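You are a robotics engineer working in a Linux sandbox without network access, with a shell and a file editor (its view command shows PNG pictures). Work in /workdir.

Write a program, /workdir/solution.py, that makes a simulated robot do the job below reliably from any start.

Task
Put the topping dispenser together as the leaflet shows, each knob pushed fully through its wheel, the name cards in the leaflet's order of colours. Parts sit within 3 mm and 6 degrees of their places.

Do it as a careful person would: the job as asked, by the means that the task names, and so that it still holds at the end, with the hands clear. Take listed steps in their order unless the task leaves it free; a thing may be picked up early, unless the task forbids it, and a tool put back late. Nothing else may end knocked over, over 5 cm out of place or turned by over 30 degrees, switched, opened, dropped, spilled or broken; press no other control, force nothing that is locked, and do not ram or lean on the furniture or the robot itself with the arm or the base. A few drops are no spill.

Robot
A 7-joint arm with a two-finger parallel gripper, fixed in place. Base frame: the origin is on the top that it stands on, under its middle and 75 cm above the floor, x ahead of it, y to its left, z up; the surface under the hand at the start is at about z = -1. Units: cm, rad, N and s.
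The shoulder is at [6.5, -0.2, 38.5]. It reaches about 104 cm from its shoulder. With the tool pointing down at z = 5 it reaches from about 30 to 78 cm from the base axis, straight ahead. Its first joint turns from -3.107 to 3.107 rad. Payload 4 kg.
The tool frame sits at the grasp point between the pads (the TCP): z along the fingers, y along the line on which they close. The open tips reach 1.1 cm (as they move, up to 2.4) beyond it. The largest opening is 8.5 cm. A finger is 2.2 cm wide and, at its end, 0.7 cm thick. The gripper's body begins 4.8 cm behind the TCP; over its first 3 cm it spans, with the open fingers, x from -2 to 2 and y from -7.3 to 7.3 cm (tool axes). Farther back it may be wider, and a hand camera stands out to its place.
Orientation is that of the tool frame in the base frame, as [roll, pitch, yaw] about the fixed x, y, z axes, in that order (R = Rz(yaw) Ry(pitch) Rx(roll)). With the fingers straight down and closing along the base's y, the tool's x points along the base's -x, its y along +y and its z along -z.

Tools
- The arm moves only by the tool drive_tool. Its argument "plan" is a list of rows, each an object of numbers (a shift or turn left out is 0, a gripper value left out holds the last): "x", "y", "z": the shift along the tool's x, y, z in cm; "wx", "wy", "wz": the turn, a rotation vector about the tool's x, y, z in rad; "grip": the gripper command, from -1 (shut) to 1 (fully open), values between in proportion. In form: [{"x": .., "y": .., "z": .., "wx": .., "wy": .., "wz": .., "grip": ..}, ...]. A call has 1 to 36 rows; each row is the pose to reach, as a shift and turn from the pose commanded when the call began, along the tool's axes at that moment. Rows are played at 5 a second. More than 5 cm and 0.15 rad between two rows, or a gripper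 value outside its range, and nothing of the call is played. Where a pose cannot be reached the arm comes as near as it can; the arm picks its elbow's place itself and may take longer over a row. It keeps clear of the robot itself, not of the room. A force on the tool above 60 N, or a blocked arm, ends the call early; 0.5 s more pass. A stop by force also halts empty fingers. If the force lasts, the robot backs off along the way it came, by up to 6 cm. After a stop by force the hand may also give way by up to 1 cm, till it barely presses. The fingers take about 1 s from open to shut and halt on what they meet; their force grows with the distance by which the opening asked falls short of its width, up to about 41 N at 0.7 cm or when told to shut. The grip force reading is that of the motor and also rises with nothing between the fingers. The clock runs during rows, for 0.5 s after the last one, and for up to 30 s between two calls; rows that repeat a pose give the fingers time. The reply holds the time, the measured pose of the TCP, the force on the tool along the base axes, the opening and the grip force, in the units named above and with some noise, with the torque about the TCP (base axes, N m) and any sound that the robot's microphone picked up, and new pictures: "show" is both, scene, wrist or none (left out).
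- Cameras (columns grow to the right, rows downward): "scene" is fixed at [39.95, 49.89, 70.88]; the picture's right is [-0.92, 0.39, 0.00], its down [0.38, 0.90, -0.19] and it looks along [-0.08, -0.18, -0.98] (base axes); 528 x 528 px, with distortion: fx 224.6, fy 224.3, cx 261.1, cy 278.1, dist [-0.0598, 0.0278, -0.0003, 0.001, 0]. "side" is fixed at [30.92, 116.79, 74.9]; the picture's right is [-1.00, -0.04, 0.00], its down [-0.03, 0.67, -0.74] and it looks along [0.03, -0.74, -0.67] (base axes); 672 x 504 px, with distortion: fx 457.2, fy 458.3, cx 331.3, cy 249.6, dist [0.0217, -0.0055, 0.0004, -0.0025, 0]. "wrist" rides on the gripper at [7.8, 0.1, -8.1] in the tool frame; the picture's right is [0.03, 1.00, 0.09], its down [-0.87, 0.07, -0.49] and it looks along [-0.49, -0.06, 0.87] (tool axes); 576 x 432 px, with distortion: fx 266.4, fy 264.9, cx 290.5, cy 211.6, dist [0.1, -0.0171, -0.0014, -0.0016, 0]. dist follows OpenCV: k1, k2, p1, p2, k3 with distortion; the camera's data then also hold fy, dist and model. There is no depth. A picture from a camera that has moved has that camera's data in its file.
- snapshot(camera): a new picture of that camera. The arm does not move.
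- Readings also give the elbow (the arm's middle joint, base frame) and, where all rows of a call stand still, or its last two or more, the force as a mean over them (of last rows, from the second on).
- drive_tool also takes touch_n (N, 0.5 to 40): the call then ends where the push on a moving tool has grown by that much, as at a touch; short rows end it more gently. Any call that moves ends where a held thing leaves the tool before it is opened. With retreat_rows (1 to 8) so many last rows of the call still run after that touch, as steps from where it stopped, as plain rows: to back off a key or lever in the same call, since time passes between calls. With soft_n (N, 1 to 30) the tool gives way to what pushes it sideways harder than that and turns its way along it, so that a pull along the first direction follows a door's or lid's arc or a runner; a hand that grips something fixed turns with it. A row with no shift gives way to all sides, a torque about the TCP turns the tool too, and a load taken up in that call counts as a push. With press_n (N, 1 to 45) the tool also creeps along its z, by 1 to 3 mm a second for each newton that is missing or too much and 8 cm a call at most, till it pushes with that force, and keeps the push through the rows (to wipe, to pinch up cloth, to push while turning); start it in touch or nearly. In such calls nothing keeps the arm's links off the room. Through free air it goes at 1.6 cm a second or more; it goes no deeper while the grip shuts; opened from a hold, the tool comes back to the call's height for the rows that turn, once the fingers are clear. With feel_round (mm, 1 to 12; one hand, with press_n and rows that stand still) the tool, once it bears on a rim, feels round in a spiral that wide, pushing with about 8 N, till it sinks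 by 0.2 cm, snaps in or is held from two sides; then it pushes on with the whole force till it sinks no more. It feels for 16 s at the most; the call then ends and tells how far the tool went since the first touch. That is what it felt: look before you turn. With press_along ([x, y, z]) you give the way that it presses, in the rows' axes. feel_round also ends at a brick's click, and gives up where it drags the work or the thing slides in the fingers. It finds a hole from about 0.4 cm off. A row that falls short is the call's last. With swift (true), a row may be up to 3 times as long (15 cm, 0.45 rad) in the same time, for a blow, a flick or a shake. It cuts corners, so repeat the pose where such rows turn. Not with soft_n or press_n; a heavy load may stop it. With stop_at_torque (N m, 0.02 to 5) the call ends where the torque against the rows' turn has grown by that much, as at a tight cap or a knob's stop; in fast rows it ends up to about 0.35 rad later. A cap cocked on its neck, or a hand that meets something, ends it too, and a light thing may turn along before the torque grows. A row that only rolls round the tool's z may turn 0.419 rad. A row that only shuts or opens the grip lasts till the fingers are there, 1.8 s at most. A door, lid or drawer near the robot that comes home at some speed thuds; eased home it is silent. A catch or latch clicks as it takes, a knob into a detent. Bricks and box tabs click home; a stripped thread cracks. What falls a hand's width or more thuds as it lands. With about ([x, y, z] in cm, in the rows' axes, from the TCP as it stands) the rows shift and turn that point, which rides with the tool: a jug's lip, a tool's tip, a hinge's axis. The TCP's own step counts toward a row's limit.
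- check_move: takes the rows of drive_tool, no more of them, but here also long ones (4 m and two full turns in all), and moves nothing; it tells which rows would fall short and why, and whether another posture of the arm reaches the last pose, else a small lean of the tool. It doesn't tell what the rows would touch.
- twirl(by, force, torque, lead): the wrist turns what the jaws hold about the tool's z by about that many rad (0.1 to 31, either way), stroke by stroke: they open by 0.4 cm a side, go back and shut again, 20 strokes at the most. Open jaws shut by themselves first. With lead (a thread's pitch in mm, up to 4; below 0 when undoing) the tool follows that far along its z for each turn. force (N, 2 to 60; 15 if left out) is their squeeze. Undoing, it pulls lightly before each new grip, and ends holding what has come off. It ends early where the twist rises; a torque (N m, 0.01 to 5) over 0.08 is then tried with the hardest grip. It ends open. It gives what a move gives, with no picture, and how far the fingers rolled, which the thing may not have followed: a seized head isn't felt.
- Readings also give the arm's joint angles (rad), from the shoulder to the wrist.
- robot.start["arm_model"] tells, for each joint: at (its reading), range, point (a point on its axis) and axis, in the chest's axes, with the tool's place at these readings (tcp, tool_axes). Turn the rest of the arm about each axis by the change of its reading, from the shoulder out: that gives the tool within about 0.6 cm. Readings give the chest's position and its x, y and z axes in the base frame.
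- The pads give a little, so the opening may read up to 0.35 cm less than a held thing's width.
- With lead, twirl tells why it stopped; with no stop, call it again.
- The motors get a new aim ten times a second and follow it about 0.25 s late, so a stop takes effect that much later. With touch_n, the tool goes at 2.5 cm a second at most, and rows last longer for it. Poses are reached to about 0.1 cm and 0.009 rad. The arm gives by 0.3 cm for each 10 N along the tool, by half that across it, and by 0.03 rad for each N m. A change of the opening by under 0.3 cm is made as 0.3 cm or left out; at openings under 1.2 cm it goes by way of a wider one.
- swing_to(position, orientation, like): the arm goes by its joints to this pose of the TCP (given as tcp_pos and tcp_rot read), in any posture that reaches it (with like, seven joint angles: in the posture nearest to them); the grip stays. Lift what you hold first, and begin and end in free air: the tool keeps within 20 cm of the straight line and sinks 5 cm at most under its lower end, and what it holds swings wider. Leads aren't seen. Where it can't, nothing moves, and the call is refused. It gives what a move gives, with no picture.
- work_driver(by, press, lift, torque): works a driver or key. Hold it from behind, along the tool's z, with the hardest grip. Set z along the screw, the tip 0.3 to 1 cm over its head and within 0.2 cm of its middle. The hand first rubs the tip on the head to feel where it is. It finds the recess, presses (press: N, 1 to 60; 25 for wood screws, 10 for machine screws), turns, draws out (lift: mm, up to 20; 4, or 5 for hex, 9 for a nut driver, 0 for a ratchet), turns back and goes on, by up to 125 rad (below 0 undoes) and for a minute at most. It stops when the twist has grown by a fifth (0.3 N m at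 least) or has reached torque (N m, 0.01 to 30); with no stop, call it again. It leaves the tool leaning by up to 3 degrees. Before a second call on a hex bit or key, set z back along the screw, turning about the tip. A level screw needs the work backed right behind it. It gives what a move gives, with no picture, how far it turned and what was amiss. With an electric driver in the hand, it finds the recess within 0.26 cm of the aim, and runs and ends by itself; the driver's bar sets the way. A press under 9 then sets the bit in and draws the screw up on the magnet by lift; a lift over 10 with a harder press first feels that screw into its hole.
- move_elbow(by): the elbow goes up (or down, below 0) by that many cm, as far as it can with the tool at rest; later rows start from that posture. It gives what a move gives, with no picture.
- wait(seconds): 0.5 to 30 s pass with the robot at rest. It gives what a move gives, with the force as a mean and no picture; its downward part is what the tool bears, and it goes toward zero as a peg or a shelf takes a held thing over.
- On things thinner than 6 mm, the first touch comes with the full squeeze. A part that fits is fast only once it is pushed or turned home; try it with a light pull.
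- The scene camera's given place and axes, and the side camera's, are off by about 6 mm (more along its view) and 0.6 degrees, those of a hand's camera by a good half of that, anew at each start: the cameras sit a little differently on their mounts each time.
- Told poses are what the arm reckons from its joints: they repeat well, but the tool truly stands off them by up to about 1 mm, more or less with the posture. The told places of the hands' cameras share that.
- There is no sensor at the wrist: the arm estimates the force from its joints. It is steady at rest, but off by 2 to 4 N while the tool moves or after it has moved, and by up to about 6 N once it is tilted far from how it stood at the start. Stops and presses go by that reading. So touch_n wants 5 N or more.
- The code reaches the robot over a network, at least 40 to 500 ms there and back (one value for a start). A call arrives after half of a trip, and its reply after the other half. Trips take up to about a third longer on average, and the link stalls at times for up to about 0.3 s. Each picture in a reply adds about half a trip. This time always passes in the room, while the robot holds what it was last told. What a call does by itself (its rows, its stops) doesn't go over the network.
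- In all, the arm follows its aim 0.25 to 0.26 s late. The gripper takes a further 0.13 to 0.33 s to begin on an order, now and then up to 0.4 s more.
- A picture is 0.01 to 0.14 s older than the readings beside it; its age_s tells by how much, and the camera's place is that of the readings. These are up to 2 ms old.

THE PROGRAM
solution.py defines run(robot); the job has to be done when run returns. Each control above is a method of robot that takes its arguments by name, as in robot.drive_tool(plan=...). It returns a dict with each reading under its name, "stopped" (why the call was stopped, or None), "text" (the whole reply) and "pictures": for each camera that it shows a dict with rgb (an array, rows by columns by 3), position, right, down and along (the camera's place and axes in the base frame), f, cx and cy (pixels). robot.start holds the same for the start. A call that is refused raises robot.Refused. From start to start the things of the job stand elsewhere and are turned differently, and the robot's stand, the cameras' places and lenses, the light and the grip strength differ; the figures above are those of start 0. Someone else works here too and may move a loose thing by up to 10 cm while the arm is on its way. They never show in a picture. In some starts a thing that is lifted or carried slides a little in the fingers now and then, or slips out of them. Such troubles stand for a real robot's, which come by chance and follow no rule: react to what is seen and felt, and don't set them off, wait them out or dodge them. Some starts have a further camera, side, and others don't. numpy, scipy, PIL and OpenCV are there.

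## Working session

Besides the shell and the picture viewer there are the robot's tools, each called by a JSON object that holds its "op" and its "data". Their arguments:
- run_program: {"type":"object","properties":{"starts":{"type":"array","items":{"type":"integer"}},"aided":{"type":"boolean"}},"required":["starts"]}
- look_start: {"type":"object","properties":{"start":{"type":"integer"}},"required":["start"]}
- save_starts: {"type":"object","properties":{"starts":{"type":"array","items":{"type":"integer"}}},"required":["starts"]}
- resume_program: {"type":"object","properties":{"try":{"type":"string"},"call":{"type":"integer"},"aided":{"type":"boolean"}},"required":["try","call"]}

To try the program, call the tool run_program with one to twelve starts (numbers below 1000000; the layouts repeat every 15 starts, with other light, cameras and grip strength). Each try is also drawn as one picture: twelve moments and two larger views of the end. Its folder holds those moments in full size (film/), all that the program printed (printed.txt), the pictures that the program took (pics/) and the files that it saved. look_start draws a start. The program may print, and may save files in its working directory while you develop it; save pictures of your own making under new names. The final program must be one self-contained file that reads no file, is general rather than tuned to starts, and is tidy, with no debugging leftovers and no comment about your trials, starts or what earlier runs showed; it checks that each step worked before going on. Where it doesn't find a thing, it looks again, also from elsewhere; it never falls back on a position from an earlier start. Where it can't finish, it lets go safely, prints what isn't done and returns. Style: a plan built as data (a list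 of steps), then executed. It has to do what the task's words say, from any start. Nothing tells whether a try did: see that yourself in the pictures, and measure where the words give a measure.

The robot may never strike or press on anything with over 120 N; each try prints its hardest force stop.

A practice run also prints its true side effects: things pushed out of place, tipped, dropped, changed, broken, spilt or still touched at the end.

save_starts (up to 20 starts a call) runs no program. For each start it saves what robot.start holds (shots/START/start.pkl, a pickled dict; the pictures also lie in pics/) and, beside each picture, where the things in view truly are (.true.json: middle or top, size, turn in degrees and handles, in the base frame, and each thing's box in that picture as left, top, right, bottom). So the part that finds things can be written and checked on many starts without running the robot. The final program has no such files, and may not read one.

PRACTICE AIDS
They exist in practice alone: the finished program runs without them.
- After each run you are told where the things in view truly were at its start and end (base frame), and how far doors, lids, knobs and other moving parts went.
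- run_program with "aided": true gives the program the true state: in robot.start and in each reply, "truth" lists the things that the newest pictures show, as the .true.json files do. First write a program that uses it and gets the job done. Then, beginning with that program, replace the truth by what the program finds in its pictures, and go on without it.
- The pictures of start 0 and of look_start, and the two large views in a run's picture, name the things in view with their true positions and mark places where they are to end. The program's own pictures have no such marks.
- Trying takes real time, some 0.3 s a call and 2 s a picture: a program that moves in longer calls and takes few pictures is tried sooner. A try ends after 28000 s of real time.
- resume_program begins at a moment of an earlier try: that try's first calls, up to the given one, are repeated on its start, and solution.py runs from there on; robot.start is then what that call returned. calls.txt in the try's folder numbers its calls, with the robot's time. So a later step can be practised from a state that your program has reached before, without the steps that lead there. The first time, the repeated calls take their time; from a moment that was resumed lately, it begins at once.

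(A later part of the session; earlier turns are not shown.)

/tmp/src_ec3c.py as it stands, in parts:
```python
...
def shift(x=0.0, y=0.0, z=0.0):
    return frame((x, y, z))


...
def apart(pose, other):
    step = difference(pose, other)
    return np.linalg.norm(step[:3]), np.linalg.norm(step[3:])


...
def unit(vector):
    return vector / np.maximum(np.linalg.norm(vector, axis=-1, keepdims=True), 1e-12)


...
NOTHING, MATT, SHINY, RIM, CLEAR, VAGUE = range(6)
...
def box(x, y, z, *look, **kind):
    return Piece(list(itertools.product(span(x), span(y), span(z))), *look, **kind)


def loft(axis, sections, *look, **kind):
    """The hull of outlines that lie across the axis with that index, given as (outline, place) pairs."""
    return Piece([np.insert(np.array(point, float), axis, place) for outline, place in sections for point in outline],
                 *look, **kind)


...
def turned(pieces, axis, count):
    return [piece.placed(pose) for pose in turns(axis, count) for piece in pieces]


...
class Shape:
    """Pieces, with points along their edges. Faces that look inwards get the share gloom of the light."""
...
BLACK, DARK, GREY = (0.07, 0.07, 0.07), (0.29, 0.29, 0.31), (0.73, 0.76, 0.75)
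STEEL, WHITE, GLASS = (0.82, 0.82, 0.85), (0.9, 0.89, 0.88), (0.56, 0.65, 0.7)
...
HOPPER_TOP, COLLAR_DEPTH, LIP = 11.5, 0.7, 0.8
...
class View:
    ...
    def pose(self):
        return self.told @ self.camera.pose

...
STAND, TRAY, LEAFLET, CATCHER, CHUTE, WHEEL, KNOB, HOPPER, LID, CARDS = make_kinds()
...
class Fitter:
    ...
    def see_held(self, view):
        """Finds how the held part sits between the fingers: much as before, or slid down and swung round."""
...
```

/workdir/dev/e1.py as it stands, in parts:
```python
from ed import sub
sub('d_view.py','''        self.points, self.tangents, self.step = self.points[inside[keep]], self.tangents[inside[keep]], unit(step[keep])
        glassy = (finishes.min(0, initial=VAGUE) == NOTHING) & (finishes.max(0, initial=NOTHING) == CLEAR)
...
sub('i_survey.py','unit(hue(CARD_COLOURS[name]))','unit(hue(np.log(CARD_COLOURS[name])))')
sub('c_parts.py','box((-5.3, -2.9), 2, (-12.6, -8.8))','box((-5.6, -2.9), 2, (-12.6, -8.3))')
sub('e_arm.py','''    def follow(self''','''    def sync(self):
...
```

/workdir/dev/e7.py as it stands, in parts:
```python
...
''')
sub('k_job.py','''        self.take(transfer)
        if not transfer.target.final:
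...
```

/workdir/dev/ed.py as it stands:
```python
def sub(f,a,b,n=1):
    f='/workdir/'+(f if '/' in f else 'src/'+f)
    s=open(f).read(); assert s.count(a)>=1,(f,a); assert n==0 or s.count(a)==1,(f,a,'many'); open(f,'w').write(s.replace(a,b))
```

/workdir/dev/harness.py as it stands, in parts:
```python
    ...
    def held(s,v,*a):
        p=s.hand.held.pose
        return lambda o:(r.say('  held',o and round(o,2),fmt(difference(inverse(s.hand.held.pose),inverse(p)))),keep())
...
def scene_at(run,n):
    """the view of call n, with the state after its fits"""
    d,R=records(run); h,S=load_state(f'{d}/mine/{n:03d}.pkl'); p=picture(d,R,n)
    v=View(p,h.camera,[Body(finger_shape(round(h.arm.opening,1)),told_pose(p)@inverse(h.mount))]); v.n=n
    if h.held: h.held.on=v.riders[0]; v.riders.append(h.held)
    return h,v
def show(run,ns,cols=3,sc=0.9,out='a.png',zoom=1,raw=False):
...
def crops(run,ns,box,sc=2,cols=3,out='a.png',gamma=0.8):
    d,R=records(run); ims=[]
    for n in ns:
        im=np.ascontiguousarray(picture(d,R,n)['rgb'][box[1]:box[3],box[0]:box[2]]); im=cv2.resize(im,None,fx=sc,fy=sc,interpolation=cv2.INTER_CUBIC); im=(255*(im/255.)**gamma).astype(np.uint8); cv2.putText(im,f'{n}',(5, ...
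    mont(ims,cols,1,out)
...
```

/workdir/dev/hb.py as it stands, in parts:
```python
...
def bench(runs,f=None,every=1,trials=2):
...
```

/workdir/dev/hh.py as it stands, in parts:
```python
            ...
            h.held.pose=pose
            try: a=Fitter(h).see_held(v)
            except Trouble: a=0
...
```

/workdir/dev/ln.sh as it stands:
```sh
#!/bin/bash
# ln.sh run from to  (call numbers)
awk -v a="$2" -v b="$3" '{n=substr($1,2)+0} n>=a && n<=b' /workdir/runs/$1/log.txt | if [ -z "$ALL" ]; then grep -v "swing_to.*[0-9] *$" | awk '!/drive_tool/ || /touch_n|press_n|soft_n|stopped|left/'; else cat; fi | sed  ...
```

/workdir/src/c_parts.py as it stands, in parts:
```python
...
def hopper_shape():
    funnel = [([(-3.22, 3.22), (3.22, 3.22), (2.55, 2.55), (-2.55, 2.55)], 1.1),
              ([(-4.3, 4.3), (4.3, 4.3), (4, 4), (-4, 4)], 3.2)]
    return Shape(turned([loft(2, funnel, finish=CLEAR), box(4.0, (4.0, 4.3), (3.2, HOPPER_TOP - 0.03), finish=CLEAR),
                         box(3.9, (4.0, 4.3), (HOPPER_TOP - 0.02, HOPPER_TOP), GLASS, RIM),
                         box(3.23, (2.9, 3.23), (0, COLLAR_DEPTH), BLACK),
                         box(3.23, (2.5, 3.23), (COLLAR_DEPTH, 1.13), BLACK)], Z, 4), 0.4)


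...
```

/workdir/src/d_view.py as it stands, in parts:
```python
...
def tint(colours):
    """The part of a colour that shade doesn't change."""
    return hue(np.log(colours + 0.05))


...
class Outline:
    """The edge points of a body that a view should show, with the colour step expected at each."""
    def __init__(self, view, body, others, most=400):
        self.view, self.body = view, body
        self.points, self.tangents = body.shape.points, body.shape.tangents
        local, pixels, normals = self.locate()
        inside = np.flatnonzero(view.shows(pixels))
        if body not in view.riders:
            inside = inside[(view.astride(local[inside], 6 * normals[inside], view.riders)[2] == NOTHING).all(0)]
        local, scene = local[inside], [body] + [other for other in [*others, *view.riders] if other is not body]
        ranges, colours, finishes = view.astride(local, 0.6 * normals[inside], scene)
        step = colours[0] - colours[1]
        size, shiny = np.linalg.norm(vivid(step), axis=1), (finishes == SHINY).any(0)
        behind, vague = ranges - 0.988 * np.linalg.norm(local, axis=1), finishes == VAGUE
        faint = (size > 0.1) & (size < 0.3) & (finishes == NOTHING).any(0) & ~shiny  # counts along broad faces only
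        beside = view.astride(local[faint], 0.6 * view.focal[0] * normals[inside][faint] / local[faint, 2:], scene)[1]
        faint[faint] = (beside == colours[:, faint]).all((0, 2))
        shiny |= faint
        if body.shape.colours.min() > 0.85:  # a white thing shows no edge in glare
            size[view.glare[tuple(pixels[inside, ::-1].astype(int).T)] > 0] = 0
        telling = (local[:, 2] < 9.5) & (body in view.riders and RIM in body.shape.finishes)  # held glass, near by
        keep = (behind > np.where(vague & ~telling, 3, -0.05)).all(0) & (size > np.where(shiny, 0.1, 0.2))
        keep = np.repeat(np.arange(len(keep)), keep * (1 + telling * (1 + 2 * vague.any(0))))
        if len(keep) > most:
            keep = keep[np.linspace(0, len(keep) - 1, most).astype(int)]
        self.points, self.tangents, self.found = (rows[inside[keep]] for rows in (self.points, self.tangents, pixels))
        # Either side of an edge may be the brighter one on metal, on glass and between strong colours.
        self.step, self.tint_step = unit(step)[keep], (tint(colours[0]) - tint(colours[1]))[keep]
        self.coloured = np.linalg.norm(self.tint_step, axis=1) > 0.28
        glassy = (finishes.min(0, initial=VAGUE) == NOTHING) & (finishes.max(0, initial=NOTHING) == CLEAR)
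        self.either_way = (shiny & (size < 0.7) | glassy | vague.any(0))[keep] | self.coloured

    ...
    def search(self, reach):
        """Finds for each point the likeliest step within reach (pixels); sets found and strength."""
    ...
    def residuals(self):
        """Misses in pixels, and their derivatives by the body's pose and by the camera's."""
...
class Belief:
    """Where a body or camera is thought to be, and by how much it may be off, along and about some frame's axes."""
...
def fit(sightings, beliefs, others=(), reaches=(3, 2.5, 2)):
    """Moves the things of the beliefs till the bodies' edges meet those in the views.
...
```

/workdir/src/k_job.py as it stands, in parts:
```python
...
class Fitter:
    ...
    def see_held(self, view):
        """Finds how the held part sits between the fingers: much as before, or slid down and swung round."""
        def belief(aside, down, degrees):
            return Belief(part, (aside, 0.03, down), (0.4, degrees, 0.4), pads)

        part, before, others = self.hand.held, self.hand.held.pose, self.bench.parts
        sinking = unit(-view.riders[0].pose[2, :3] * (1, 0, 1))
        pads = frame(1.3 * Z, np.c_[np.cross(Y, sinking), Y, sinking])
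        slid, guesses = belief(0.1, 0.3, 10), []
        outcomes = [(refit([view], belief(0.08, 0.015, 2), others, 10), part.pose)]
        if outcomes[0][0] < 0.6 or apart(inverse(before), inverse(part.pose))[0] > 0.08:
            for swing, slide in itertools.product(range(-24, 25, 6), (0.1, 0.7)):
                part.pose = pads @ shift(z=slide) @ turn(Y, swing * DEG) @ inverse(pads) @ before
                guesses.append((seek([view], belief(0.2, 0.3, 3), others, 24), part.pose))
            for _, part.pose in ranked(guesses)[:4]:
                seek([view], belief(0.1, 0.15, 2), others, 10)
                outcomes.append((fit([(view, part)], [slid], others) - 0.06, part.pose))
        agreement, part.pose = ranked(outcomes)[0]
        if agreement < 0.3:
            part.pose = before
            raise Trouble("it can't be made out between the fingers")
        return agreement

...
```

View /workdir/v/a.png

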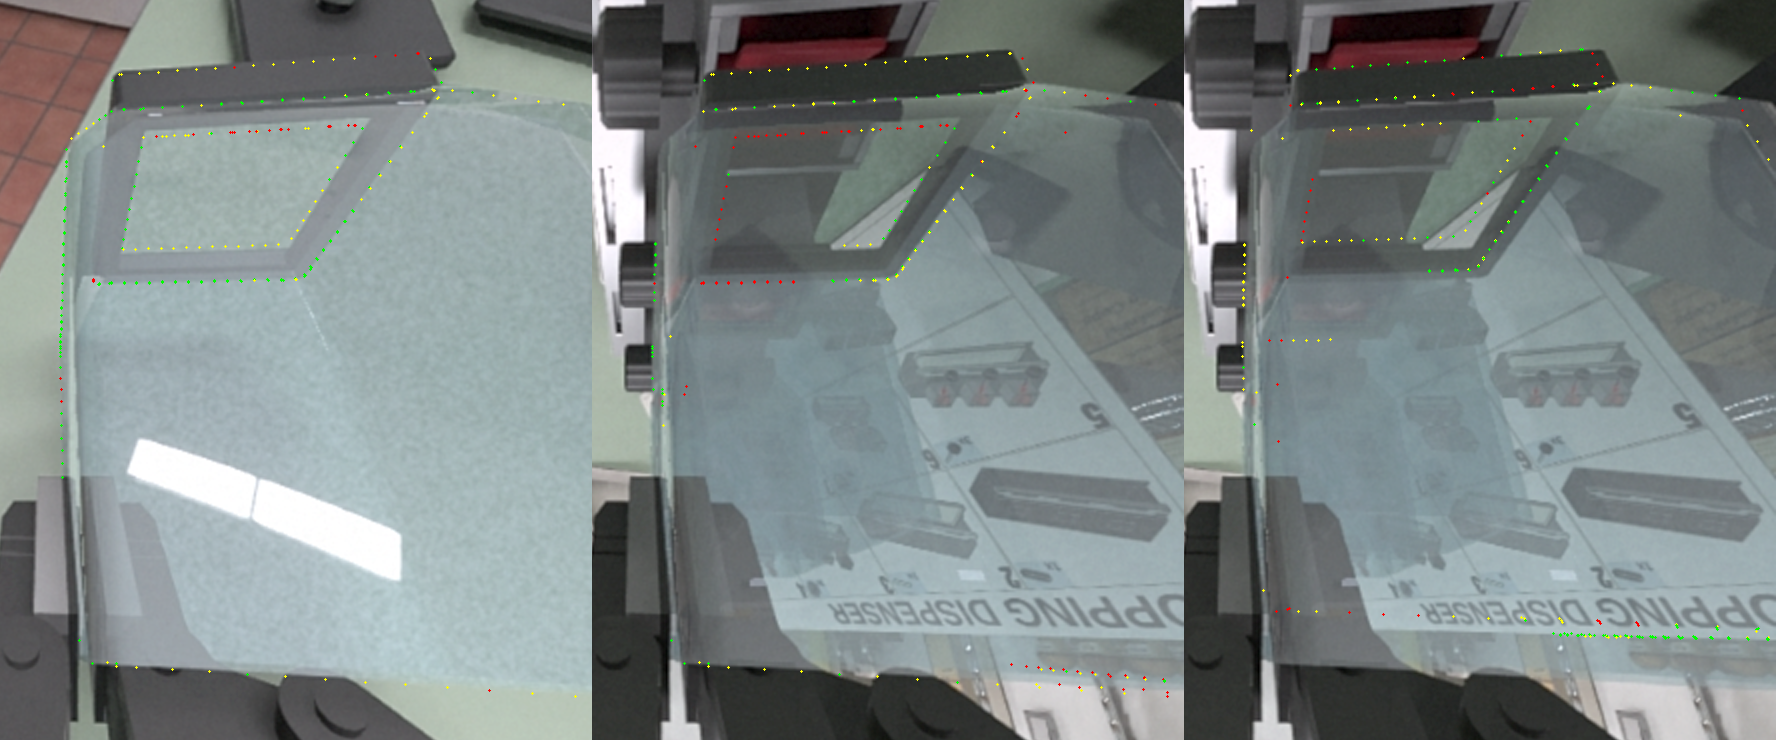

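```bash
cd /workdir/dev; python - <<'E'
from ed import sub
sub('d_view.py','''        telling = (local[:, 2] < 9.5) & (body in view.riders and RIM in body.shape.finishes)  # held glass, near by
''','''        before_finger = (vague & (ranges < 12)).all(0) & (body in view.riders and RIM in body.shape.finishes)
''')
sub('d_view.py','vague & ~telling, 3,','vague & ~before_finger, 3,')
sub('d_view.py','''keep * (1 + telling * (1 + 2 * vague.any(0))))''','''keep * (1 + 5 * before_finger))  # there, held glass shows best''')
E
python - <<'E'
from harness import *
import lib
def shape(inner,top,ledge,outer=3.23,fz=1.1):
    funnel = [([(-3.22, 3.22), (3.22, 3.22), (2.7, 2.7), (-2.7, 2.7)], fz),
              ([(-4.3, 4.3), (4.3, 4.3), (4, 4), (-4, 4)], 3.2)]
    return Shape(turned([loft(2, funnel, finish=CLEAR), box(4.0, (4.0, 4.3), (3.2, HOPPER_TOP - 0.03), finish=CLEAR),
                         box(3.9, (4.0, 4.3), (HOPPER_TOP - 0.02, HOPPER_TOP), GLASS, RIM),
                         box(outer, (2.9, outer), (0, top), BLACK),
                         box(outer-.1, (inner, outer-.1), (COLLAR_DEPTH, ledge), BLACK)], Z, 4), 0.4)
S=[scene_at(r,n) for r,n in (('046_start38',605),('044_start38',1473),('046_start38',587),('046_start38',538),('046_start60',527),('046_start58',513),('044_start53',546))]
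for args in ((2.5,1.13,1.13),(2.5,1.13,1.0),(2.5,1.13,0.9),(2.55,1.13,1.13),(2.55,1.13,1.0),(2.5,1.1,1.0,3.2),(2.5,1.05,1.0,3.2,1.03),(2.53,1.1,1.0,3.21)):
    sh=shape(*args); out=[]
    for h,v in S:
        p=h.held.pose; h.held.shape=sh
        fit([(v,h.held)],[Belief(h.held,0.2,2)],h.bench.parts,(6,4,3)); a=fit([(v,h.held)],[Belief(h.held,0.2,2)],h.bench.parts)
        o=Outline(v,h.held,h.bench.parts); o.search(3); r=o.residuals()[0][o.strength>0.3]
        out.append(f'{a:.2f}/{np.minimum(abs(r),2).mean():.2f}'); h.held.pose=p
    print(args,*out)
E
```

```text
(2.5, 1.13, 1.13) 0.74/0.80 0.71/0.71 0.66/0.60 0.84/0.33 0.77/0.44 0.79/0.40 0.79/0.42
(2.5, 1.13, 1.0) 0.70/0.73 0.64/0.66 0.61/0.65 0.82/0.38 0.78/0.47 0.80/0.41 0.78/0.47
(2.5, 1.13, 0.9) 0.73/0.67 0.71/0.61 0.61/0.59 0.81/0.40 0.77/0.49 0.80/0.44 0.80/0.47
(2.55, 1.13, 1.13) 0.76/0.68 0.65/0.65 0.63/0.63 0.83/0.37 0.77/0.49 0.78/0.44 0.79/0.47
(2.55, 1.13, 1.0) 0.71/0.75 0.74/0.62 0.58/0.66 0.81/0.44 0.77/0.52 0.78/0.48 0.79/0.52
(2.5, 1.1, 1.0, 3.2) 0.78/0.60 0.72/0.61 0.59/0.81 0.83/0.41 0.78/0.46 0.75/0.46 0.79/0.46
(2.5, 1.05, 1.0, 3.2, 1.03) 0.81/0.54 0.66/0.72 0.64/0.68 0.82/0.46 0.78/0.48 0.77/0.46 0.79/0.45
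(2.53, 1.1, 1.0, 3.21) 0.71/0.68 0.73/0.63 0.64/0.75 0.83/0.45 0.77/0.50 0.78/0.44 0.79/0.45
```

```bash
cd /workdir/dev; python - <<'E'
from ed import sub
sub('c_parts.py','(-3.22, 3.22), (3.22, 3.22), (2.55, 2.55), (-2.55, 2.55)], 1.1)','(-3.2, 3.2), (3.2, 3.2), (2.7, 2.7), (-2.7, 2.7)], 1.1)')
sub('c_parts.py','''box(3.23, (2.9, 3.23), (0, COLLAR_DEPTH), BLACK),''','''box(3.21, (2.9, 3.21), (0, COLLAR_DEPTH), BLACK),''')
sub('c_parts.py','''box(3.23, (2.5, 3.23), (COLLAR_DEPTH, 1.13), BLACK)''','''box(3.21, (2.5, 3.21), (COLLAR_DEPTH, 1.1), BLACK)''')
E
(python hh.py hopper 046_start3 046_start6 046_start45 > /tmp/h1 &  python hh.py hopper 044_start38 044_start53 044_start52 > /tmp/h2; wait); cat /tmp/h1 /tmp/h2; python - <<'E'
from harness import *
for r,a,ns in (('046_start38',605,(613,615,617)),('044_start38',1473,(1481,1483,1485))):
  h,v=scene_at(r,a); h.held.pose=h.held.pose@shift(z=0.12); fit([(v,h.held)],[Belief(h.held,0.1,1)],h.bench.parts); ref=h.held.pose
  for n in ns:
    h,v=scene_at(r,n); x=fit([(v,h.held)],[Belief(h.held,0.1,1)],h.bench.parts); h.held.pose=ref
    print(n,'slid',round(x,2),'unslid',round(fit([(v,h.held)],[Belief(h.held,0.05,1)],h.bench.parts),2))
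E
```

```text
046_start38 | 514 .79>.83 z-.02>-.02 d.05 | 521 .73>.73 z-.03>-.03 d.05
046_start38 | 538 .84>.84 z-.02>-.01 d.04
046_start38 | 565 .68>.74 z-.02>-.02 d.01 | 572 .73>.82 z-.01>-.01 d.02
046_start38 | 587 .73>.68 z-.01>.06 d.07 | 592 .77>.63 z-.01>.04 d.06
046_start38 | 605 .65>.73 z-.14>-.02 d.13 | 613 .56>.58 z-.66>-.04 d.70 | 615 .53>.57 z-.94>-.04 d1.10 | 617 .58>.58 z-.97>-.04 d1.10
046_start45 | 550 .69>.72 z.02>.02 d.03 | 557 .72>.71 z.03>.03 d.05
046_start45 | 572 .64>.67 z.03>.04 d.03 | 579 .73>.77 z.05>.06 d.02 | 581 .74>.77 z.06>.06 d.02
046_start45 | 595 .66>.80 z.03>.04 d.03 | 602 .58>.62 z.05>.05 d.03
046_start60 | 527 .77>.77 z.02>.02 d.01 | 534 .70>.66 z-.49>-.50 d.03 | 536 .78>.73 z-.50>-.50 d.02
046_start60 | 551 .74>.75 z-.00>-.00 d.02 | 558 .69>.72 z-.35>-.36 d.03 | 560 .75>.80 z-.35>-.36 d.03
046_start60 | 574 .78>.82 z.03>.03 d.03 | 581 .63>.73 z.04>.04 d.03
044_start38 | 864 .80>.81 z-.02>-.01 d.03 | 871 .77>.76 z-.03>-.02 d.04
044_start38 | 1473 .58>.68 z-.11>-.02 d.09 | 1481 .53>.62 z-.66>-.66 d.04 | 1483 .56>.56 z-.84>-.83 d.03 | 1485 .58>.52 z-.87>-.91 d.20
044_start52 | 499 .73>.71 z-.00>.00 d.04 | 506 .68>.70 z.02>.02 d.02
044_start52 | 523 .78>.81 z-.00>-.00 d.04 | 530 .72>.74 z-.00>-.00 d.04
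044_start52 | 545 .78>.79 z-.03>-.03 d.04 | 552 .65>.72 z-.66>-.67 d.05 | 554 .74>.79 z-.66>-.67 d.05 | 558 .71>.75 z-1.01>-1.02 d.09
044_start53 | 523 .68>.72 z-.47>-.48 d.05 | 530 .80>.83 z-.48>-.48 d.04
044_start53 | 546 .67>.69 z-.01>.05 d.10 | 553 .75>.74 z-.24>-.26 d.05 | 555 .78>.80 z-.24>-.26 d.07
044_start53 | 572 .69>.72 z.03>.04 d.02 | 579 .73>.81 z.06>.06 d.04
613 slid 0.67 unslid 0.52
615 slid 0.54 unslid 0.51
617 slid 0.58 unslid 0.58
1481 slid 0.67 unslid 0.56
1483 slid 0.65 unslid 0.57
1485 slid 0.5 unslid 0.57
```

```bash
cd /workdir/dev; ALL=1 W=170 ./ln.sh 046_start50 280 326 | grep -v "swing_to\| stand "
```

```text
[280 host 0.83 0.01 0.01 0 / 0 0 -0.1
[280 measure wheel (right) 0.63 -0.08 -0.04 -0.01 / 0.3 -4.2 -0.0
[280 STEP 8 knob (left) 04:05:58
[280 take knob [65.1 14.3 1.4] tilt 11 w 1.95
[281 2 [38.02 -1.63 21.1 ] F [-0.8, -0.6, 0.0] w 3.25 0 
[283 settle knob 0.81 0.06 0.01 0.01 / 0.1 0.5 1.0
[284 3 t9 [68.76 13.23 3.02] F [0.8, -2.0, -1.4] w 3.25 0 
[285 2 [68.69 13.19 2.99] F [0.0, -2.2, -0.6] w 1.88 35.7 
[286 5 [68.73 13.2 5.51] F [1.4, -2.3, -0.1] w 1.88 35.9 
[287 held 0.68 -0.04 0.01 0.01 / 0.1 -0.8 0.0
[288 2 [67.65 14.28 13.02] F [1.1, -1.4, -1.0] w 1.88 35.6 
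[289 36 [ 35.95 -14.21 12.9 ] F [-0.1, -2.1, -1.1] w 1.88 35.6 
[290 3 [ 34.18 -15.77 12.88] F [0.0, -0.8, -0.9] w 1.88 35.8 
[292 held 0.61 0.01 0 0 / -0.1 0 0.0
[292 host 0.73 0.02 0.03 0 / 0 0 -0.5
[293 3 t9 [ 32.28 -14.19 12.94] F [2.1, -1.7, -1.6] w 1.88 35.5 
[294 held 0.67 0 0 0 / -0.1 0.2 0.0
[294 host 0.68 -0.03 -0.03 0 / 0 0 0.6
[295 8 [ 31.65 -13.43 12.92] F [1.1, -0.8, -0.3] w 1.88 35.5 
[296 held 0.77 0.01 0 0 / 0 0.2 0.0
[296 host 0.73 0 -0.01 0 / 0 0 0.0
[296 drive tilt 10
[297 25 [ 31.48 -13.28 12.88] F [2.0, -3.3, 2.2] w 1.88 35.9 
[298 push arm -5.02 short 5.16 lean 0.1 kink 0.1 dip 0.5 F 4 give 0.13 Fz 2 w 1.88 head [1.8 1.29]
[299 25 [ 31.43 -13.28 12.84] F [7.3, -5.6, 3.3] w 1.88 35.7 
[300 push arm -4.99 short 5.16 lean 0.1 kink 0.5 dip 0.5 F 9 give 0.45 Fz 3 w 1.88 head [1.78 1.28]
[301 25 [ 31.36 -13.2 13.02] F [4.3, -3.6, 1.7] w 1.88 35.4 
[302 push arm -4.89 short 5.15 lean 2.1 kink 2.8 dip 0.5 F 6 give 0.24 Fz 2 w 1.88 head [1.8 1.28]
[303 25 [ 31.39 -13.27 12.82] F [8.1, -7.4, 5.0] w 1.88 35.8 
[304 push arm -4.96 short 5.15 lean 0.3 kink 1.2 dip 0.6 F 11 give 0.67 Fz 5 w 1.88 head [1.8 1.28]
[305 25 [ 31.27 -13.1 13.13] F [2.4, -3.8, 0.0] w 1.88 35.6 
[306 push arm -4.75 short 5.12 lean 3.6 kink 4.8 dip 0.5 F 4 give 0.14 Fz 0 w 1.88 head [1.82 1.28]
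[307 25 [ 31.4 -13.22 12.86] F [6.5, -6.6, 5.4] w 1.88 35.4 
[308 push arm -4.96 short 5.14 lean 0 kink 0.4 dip 1.7 F 9 give 0.56 Fz 5 w 1.88 head [1.8 1.27]
[309 25 [ 31.22 -13.02 13.25] F [3.2, -3.4, 0.6] w 1.88 35.6 
[310 push arm -4.67 short 5.11 lean 4.8 kink 5.6 dip 0.6 F 5 give 0.06 Fz 1 w 1.88 head [1.79 1.28]
[311 25 [ 31.34 -13.22 13.02] F [7.4, -6.8, 3.7] w 1.88 36.0 
[312 push arm -4.94 short 5.09 lean 0.3 kink -0.3 dip 2.1 F 10 give 0.62 Fz 4 w 1.88 head [1.82 1.29]
[313 25 [ 31.27 -13.12 13.04] F [3.8, -5.8, 2.3] w 1.88 35.8 
[314 push arm -4.77 short 5.08 lean 2.6 kink 3.9 dip 0.8 F 7 give 0.18 Fz 2 w 1.88 head [1.82 1.28]
[315 25 [ 31.36 -13.17 12.82] F [9.5, -6.4, 5.8] w 1.93 36.1 
[316 push arm -4.89 short 5.07 lean 0.1 kink 0.9 dip 1.5 F 11 give 0.65 Fz 6 w 1.93 head [1.81 1.29]
[317 25 [ 31.36 -13.24 12.67] F [5.9, -4.8, 4.3] w 1.93 35.9 
[318 push arm -4.92 short 5.06 lean -0.1 kink 1.6 dip 0.7 F 8 give 0.37 Fz 4 w 1.93 head [1.8 1.3]
[319 25 [ 31.14 -13.04 13.19] F [3.2, -2.2, 0.5] w 1.88 35.9 
[320 push arm -4.62 short 5.05 lean 4.1 kink 5.3 dip 0.5 F 4 give 0.06 Fz 1 w 1.88 head [1.8 1.3]
[321 15 [ 32.91 -14.62 12.88] F [0.7, -0.1, -1.3] w 1.88 36.3 
[321 TROUBLE in drive its tip didn't go into the wheel
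[321 lay_down [65.1 14.3 1.4]
[322 36 [65.87 11.04 12.91] F [0.0, -1.2, -2.2] w 2.05 39.0 
[323 4 [68.63 13.16 12.97] F [1.2, -0.9, -0.7] w 2.05 39.7 
[325 4 t15 [68.6 13.14 6.05] F [2.1, -2.2, 1.8] w 2.05 39.1 
[326 TROUBLE in see_held it can't be made out between the fingers
```

```bash
cd /workdir/dev; python - <<'E'
from ed import sub
sub('d_view.py','''        self.step, self.tint_step = unit(step)[keep], (tint(colours[0]) - tint(colours[1]))[keep]
''','''        self.step = (unit(step) * np.where(before_finger, 0.3, 1)[:, None])[keep]
        self.tint_step = (tint(colours[0]) - tint(colours[1]))[keep]
''')
sub('d_view.py','| glassy | vague.any(0))[keep]','| glassy | vague.any(0) & ~before_finger)[keep]')
E
python - <<'E'
from harness import *
for r,a,ns in (('046_start38',605,(613,615,617)),('044_start38',1473,(1481,1483,1485))):
  h,v=scene_at(r,a); h.held.pose=h.held.pose@shift(z=0.12); fit([(v,h.held)],[Belief(h.held,0.1,1)],h.bench.parts); ref=h.held.pose
  for n in ns:
    h,v=scene_at(r,n); x=fit([(v,h.held)],[Belief(h.held,0.1,1)],h.bench.parts); h.held.pose=ref
    print(n,'slid',round(x,2),'unslid',round(fit([(v,h.held)],[Belief(h.held,0.05,1)],h.bench.parts),2))
E
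grep -h "measure wheel\|measure chute" ../runs/046_start50/log.txt | head -12; ls -d ../runs/*start50; for r in ../runs/04[24]_start50; do grep -h "measure wheel\|driven\|STEP.*knob\|TROUBLE" $r/log.txt | head -24 | cut -c1-220; done; sed -n '/^def wheel_shape/,/^def hopper_shape/p' ../src/c_parts.py; sed -n '/^def chute_shape/,/^def wheel_shape/p' ../src/c_parts.py; sed -n 8,18p ../src/c_parts.py
```

```text
613 slid 0.67 unslid 0.51
615 slid 0.54 unslid 0.51
617 slid 0.58 unslid 0.59
1481 slid 0.67 unslid 0.48
1483 slid 0.61 unslid 0.46
1485 slid 0.51 unslid 0.44
[168 456s]   measure chute (left) 0.88 0.04 0.01 -0.01 / 0.1 0.0 -0.1
[188 502s]   measure chute (middle) 0.83 0.07 0.02 0.02 / -0.2 0.0 -0.1
[211 559s]   measure chute (right) 0.84 0.01 0.02 0.02 / -0.1 0.0 -0.4
[235 616s]   measure wheel (left) 0.81 0.08 -0.05 -0.03 / -0.0 5.4 0.2
[260 671s]   measure wheel (middle) 0.65 0.07 0.01 -0.01 / -0.1 -3.6 -0.9
[280 723s]   measure wheel (right) 0.63 -0.08 -0.04 -0.01 / 0.3 -4.2 -0.0
[341 905s]   measure chute (left) 0.08 -0.04 -0.10 0.85 / -2.3 0.7 1.0
[343 914s]   measure chute (left) 0.09 -0.06 0.05 0.74 / 2.3 0.2 0.1
[345 919s]   measure chute (left) 0.08 -0.23 -0.13 0.50 / -0.2 1.6 3.5
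[348 928s]   measure chute (left) 0.11 0.60 -0.86 0.96 / -7.4 -12.5 -2.2
[350 939s]   measure chute (left) 0.05 0.28 -0.24 0.45 / -4.8 -1.3 -1.1
[352 944s]   measure chute (left) 0.06 0.00 -0.02 -0.01 / 0.3 0.3 0.1
../runs/042_start50
../runs/044_start50
../runs/046_start50
[83 234s] TROUBLE in advance it slipped out of the fingers
[147 391s] TROUBLE in grip it isn't where it was
[233 626s]   measure wheel (left) 0.72 -0.07 -0.02 -0.03 / -0.1 -10.7 -0.4
[287 729s] TROUBLE in insert it didn't go in
[337 841s]   measure wheel (middle) 0.64 0.01 -0.04 -0.02 / -0.1 -3.3 -0.7
[357 891s]   measure wheel (right) 0.72 -0.11 0.01 -0.03 / 0.2 -10.0 0.0
[357 891s] STEP 9 knob (left) 19:58:35
[403 1003s]  driven 5.4/0/-2 5.1/0/-2 5.1/-0/-2 5.1/-0/-2 5.1/-0/-2 5.1/0/-2 5.1/-0/-2 5.1/-0/-2 5.1/-0/-2 5.1/-0/-2 5.1/-0/-2
[448 1136s]  driven 5.1/0/-2 5.1/0/-2 5.1/0/-2 5.1/0/-1 5.1/0/-1 5.1/0/-1 5.1/0/-1 5.0/1/0 5.1/1/-0 5.0/1/0
[458 1167s] TROUBLE in advance it can't be driven further
[482 1241s] TROUBLE in advance it doesn't sit in its place
[521 1324s] TROUBLE in advance it doesn't sit in its place
[558 1405s] TROUBLE in advance it doesn't sit in its place
[567 1429s] STEP 11 knob (middle) 20:09:06
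[583 1461s] TROUBLE in advance it has slid too far in the fingers
[670 1695s]  driven 5.2/0/-2 4.9/0/-1 4.6/0/-0 4.3/1/0 4.0/1/1 3.7/1/2 3.4/1/1 3.1/1/1 2.8/1/1 2.5/1/1 2.2/1/1 2.0/1/1 1.7/1/1 1.5/1/1 1.3/1/1 1.0/1/1 0.66/1/3 0.35/1/2 0.13/2/2 -0.03/1/6 -0.07/1/6
[675 1706s] STEP 13 knob (right) 20:18:04
[741 1900s]  driven 5.2/0/-2 4.9/-0/-2 4.6/1/-0 4.3/2/1 4.0/2/2 3.8/2/1 3.5/2/1 3.3/2/1 3.0/2/1 2.8/1/0 2.5/1/-0 2.2/1/-1 2.0/1/-1 1.7/1/-1 1.5/1/-1 1.2/1/-1 1.0/1/-2 0.7/1/-1 0.52/1/-1 0.29/1/-1 0.14/1/-1 0.03/1/1 0.02/
[193 510s]   measure wheel (left) 0.81 0.06 -0.04 -0.02 / -0.0 5.5 0.3
[218 565s]   measure wheel (middle) 0.63 -0.03 -0.06 -0.03 / -0.1 -5.2 -0.6
[238 616s]   measure wheel (right) 0.82 0.06 0.02 -0.03 / 0.1 16.2 -0.1
[238 616s] STEP 8 knob (left) 22:51:31
[277 723s]  driven 5.1/0/0 5.1/1/1 5.1/1/2 5.1/1/2 5.1/2/2 5.1/2/2 5.1/1/2 5.1/0/0 5.1/1/2 5.1/1/2 5.1/1/2
[314 815s] TROUBLE in advance its tip didn't find the hole
[316 820s] TROUBLE in go it slipped out of the fingers
[347 942s] TROUBLE in advance it doesn't show in its place
[395 1121s] TROUBLE in advance it doesn't sit in its place
[445 1327s] TROUBLE in advance no grasp brings it there
[458 1363s] TROUBLE in advance no grasp brings it there
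[471 1399s] TROUBLE in advance no grasp brings it there
[484 1436s] TROUBLE in advance no grasp brings it there
[493 1459s] STEP 13 knob (middle) 23:10:27
[493 1459s] TROUBLE in advance no grasp brings it there
[510 1510s] TROUBLE in advance it doesn't sit in its place
[541 1578s] TROUBLE in advance no grasp brings it there
[554 1614s] TROUBLE in advance no grasp brings it there
[567 1651s] TROUBLE in advance no grasp brings it there
[576 1674s] STEP 17 knob (right) 23:13:54
[576 1674s] TROUBLE in advance no grasp brings it there
[590 1712s] TROUBLE in advance no grasp brings it there
[603 1750s] TROUBLE in advance no grasp brings it there
[616 1787s] TROUBLE in advance no grasp brings it there
def wheel_shape():
    return Shape([prism(polygon(0.84, 12), 1, 2.4, RED), prism(polygon(0.52, 6), 1, 2.41, BLACK)]
                 + turned([box((0.7, 2.3), 1.85, 0.11, RED)], Y, 6), 0.3)


def knob_shape():
    shaft = [(polygon(0.5, 6), KNOB_SHOULDER), (polygon(0.5, 6), KNOB_TIP - 0.7), (polygon(0.23, 6), KNOB_TIP)]
    return Shape([prism(polygon(1.62, 24), 1, (-4.35, -2.4), (0.17, 0.17, 0.17)), loft(1, shaft, STEEL, SHINY),
                  prism(polygon(0.68, 12), 1, (-2.4, KNOB_SHOULDER), (0.17, 0.17, 0.17))], 0.2)


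def hopper_shape():
def chute_shape():
    walls = (SPIGOT, CHUTE_TOP)
    cheek = prism([(2.42, 3), (2.42, 6.3), (1.5, 6.3), (0.86, 5.4), (0.86, 3)], 1, (2.0, 2.5), GREY)
    hole = prism(polygon(0.56, 12) + (0, AXLE_HEIGHT), 1, (2.8, 2.81), DARK)
    return Shape(mirrored([box((2.5, 2.8), 2.8, walls, GREY)], X) + mirrored([cheek], X, Y)
                 + mirrored([box(2.5, (2.5, 2.8), walls, GREY), box(0.86, (2.0, 2.5), (3, 4.24), GREY), hole], Y)
                 + [box(2.5, 2.5, (SPIGOT, 1.9), GREY), box(2.5, 2.5, (1.9, 2), (0.28, 0.29, 0.28)),
                    box(1.7, 1.2, (2, 2.01), BLACK), prism(rounded(2.1, 1.6, 0.5), 2, (0.01, SPIGOT), GREY),
                    prism(rounded(2.1, 1.6, 0.5), 2, (0, 0.01), DARK)], 0.3, gloom=0.75)


def wheel_shape():
BLACK, DARK, GREY = (0.07, 0.07, 0.07), (0.29, 0.29, 0.31), (0.73, 0.76, 0.75)
STEEL, WHITE, GLASS = (0.82, 0.82, 0.85), (0.9, 0.89, 0.88), (0.56, 0.65, 0.7)
RED, BLUE = (0.75, 0.2, 0.15), (0.42, 0.57, 0.75)
CARD_COLOURS = {"orange": (0.9, 0.55, 0.25), "purple": (0.6, 0.3, 0.75), "teal": (0.25, 0.65, 0.65)}

PITCH, STAND_FLOOR, STAND_TOP, RAIL_TOP, SLOT_Y = 10.5, 0.55, 8.6, 7.78, -6.39
CHUTE_TOP, SPIGOT, AXLE_HEIGHT = 6.6, 1.6, 5.1
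HOPPER_TOP, COLLAR_DEPTH, LIP = 11.5, 0.7, 0.8
KNOB_TIP, KNOB_SHOULDER, KNOB_HEAD = 4.35, -1.35, -3.38
CARD_NAME = np.array([[(x, 0, z) for x in np.linspace(-2.2, 2.2, 30)] for z in (2.0, 2.15, 2.3)])
LEAFLET_PAGE = shift(z=0.48) @ turn(X, 60 * DEG)
```

```bash
cd /workdir/dev; python - <<'E'
from ed import sub
sub('d_view.py','''        self.step = (unit(step) * np.where(before_finger, 0.3, 1)[:, None])[keep]
        self.tint_step = (tint(colours[0]) - tint(colours[1]))[keep]
''','''        self.step, self.tint_step = unit(step)[keep], (tint(colours[0]) - tint(colours[1]))[keep]
''')
sub('d_view.py','| glassy | vague.any(0) & ~before_finger)[keep]','| glassy | vague.any(0))[keep]')
s=open('hh.py').read()
s=s.replace("            try: a=Fitter(h).see_held(v)","            log=[]; rk=lib.ranked; lib.ranked=lambda o:(log.append(list(o)),rk(o))[1]\n            try: a=Fitter(h).see_held(v)").replace("            pose=h.held.pose\n","            lib.ranked=rk; o=log[-1]; mv=apart(pose,h.held.pose)[0]; pose=h.held.pose\n            if mv>0.15: print(run,n,'tight',round(o[0][0],2),'best',round(a,2),'moved',round(mv,2),'tight to best',round(apart(o[0][1],pose)[0],2))\n            continue\n")
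open('hh2.py','w').write(s)
E
(python hh2.py hopper 046 042 > /tmp/h1 &  python hh2.py hopper 044 040 041 > /tmp/h2; wait); cat /tmp/h1 /tmp/h2
```

```text
046_start60 534 tight 0.43 best 0.66 moved 0.52 tight to best 0.5
046_start60 558 tight 0.69 best 0.72 moved 0.36 tight to best 0.34
041_start0 399 tight 0.25 best 0.37 moved 2.01 tight to best 1.86
041_start0 401 tight 0.44 best 0.66 moved 2.43 tight to best 2.74
041_start4 742 tight 0.18 best 0.32 moved 1.6 tight to best 1.46
041_start4 744 tight 0.35 best 0.38 moved 2.61 tight to best 2.74
041_start4 748 tight 0.39 best 0.61 moved 1.27 tight to best 1.25
041_start4 789 tight 0.72 best 0.72 moved 0.2 tight to best 0.0
041_start6 540 tight 0.63 best 0.71 moved 0.34 tight to best 0.28
041_start6 558 tight 0.21 best 0.62 moved 1.25 tight to best 1.43
044_start38 1481 tight 0.58 best 0.62 moved 0.7 tight to best 0.71
044_start38 1483 tight 0.49 best 0.56 moved 0.23 tight to best 0.2
044_start38 1485 tight 0.48 best 0.52 moved 0.22 tight to best 0.21
044_start45 1385 tight 0.44 best 0.66 moved 0.66 tight to best 0.62
044_start52 552 tight 0.35 best 0.72 moved 0.65 tight to best 0.69
044_start52 558 tight 0.63 best 0.75 moved 0.37 tight to best 0.34
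044_start53 523 tight 0.51 best 0.72 moved 0.48 tight to best 0.46
044_start53 553 tight 0.65 best 0.74 moved 0.32 tight to best 0.31
044_start55 589 tight 0.71 best 0.78 moved 0.32 tight to best 0.31
```

```bash
cd /workdir/dev; python - <<'E'
from harness import *
show('046_start50',[235,294,296,300,310,320],cols=3,sc=1.0,zoom=3,raw=True)
E
```

```text
(no output)
```

View /workdir/v/a.png

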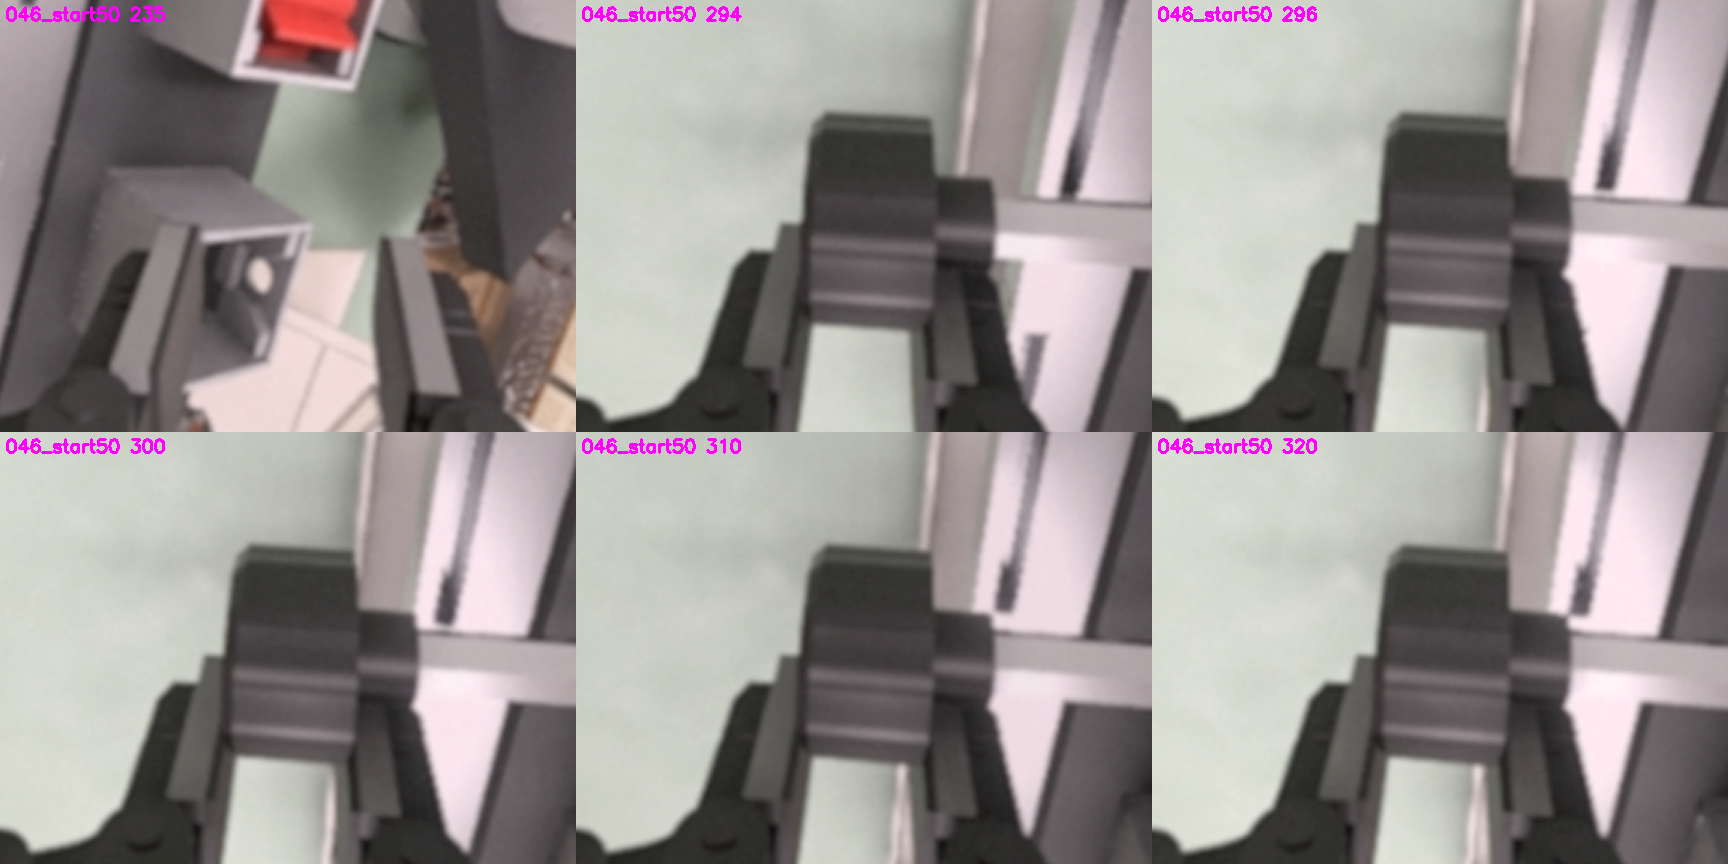

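```bash
cd /workdir/dev; python - <<'E'
from ed import sub
sub('k_job.py','''                outcomes.append((fit([(view, part)], [slid], others) - 0.06, part.pose))
''','''                agreement = fit([(view, part)], [slid], others)
                far = part.kind is HOPPER and apart(before, part.pose)[0] > 0.45  # glass suits many an edge
                outcomes.append((agreement - (0.15 if far else 0.06), part.pose))
''')
E
python - <<'E'
from harness import *
crops('046_start50',[292,294,296,300,310,320],(340,170,532,314),sc=3,cols=3)
E
```

```text
(no output)
```

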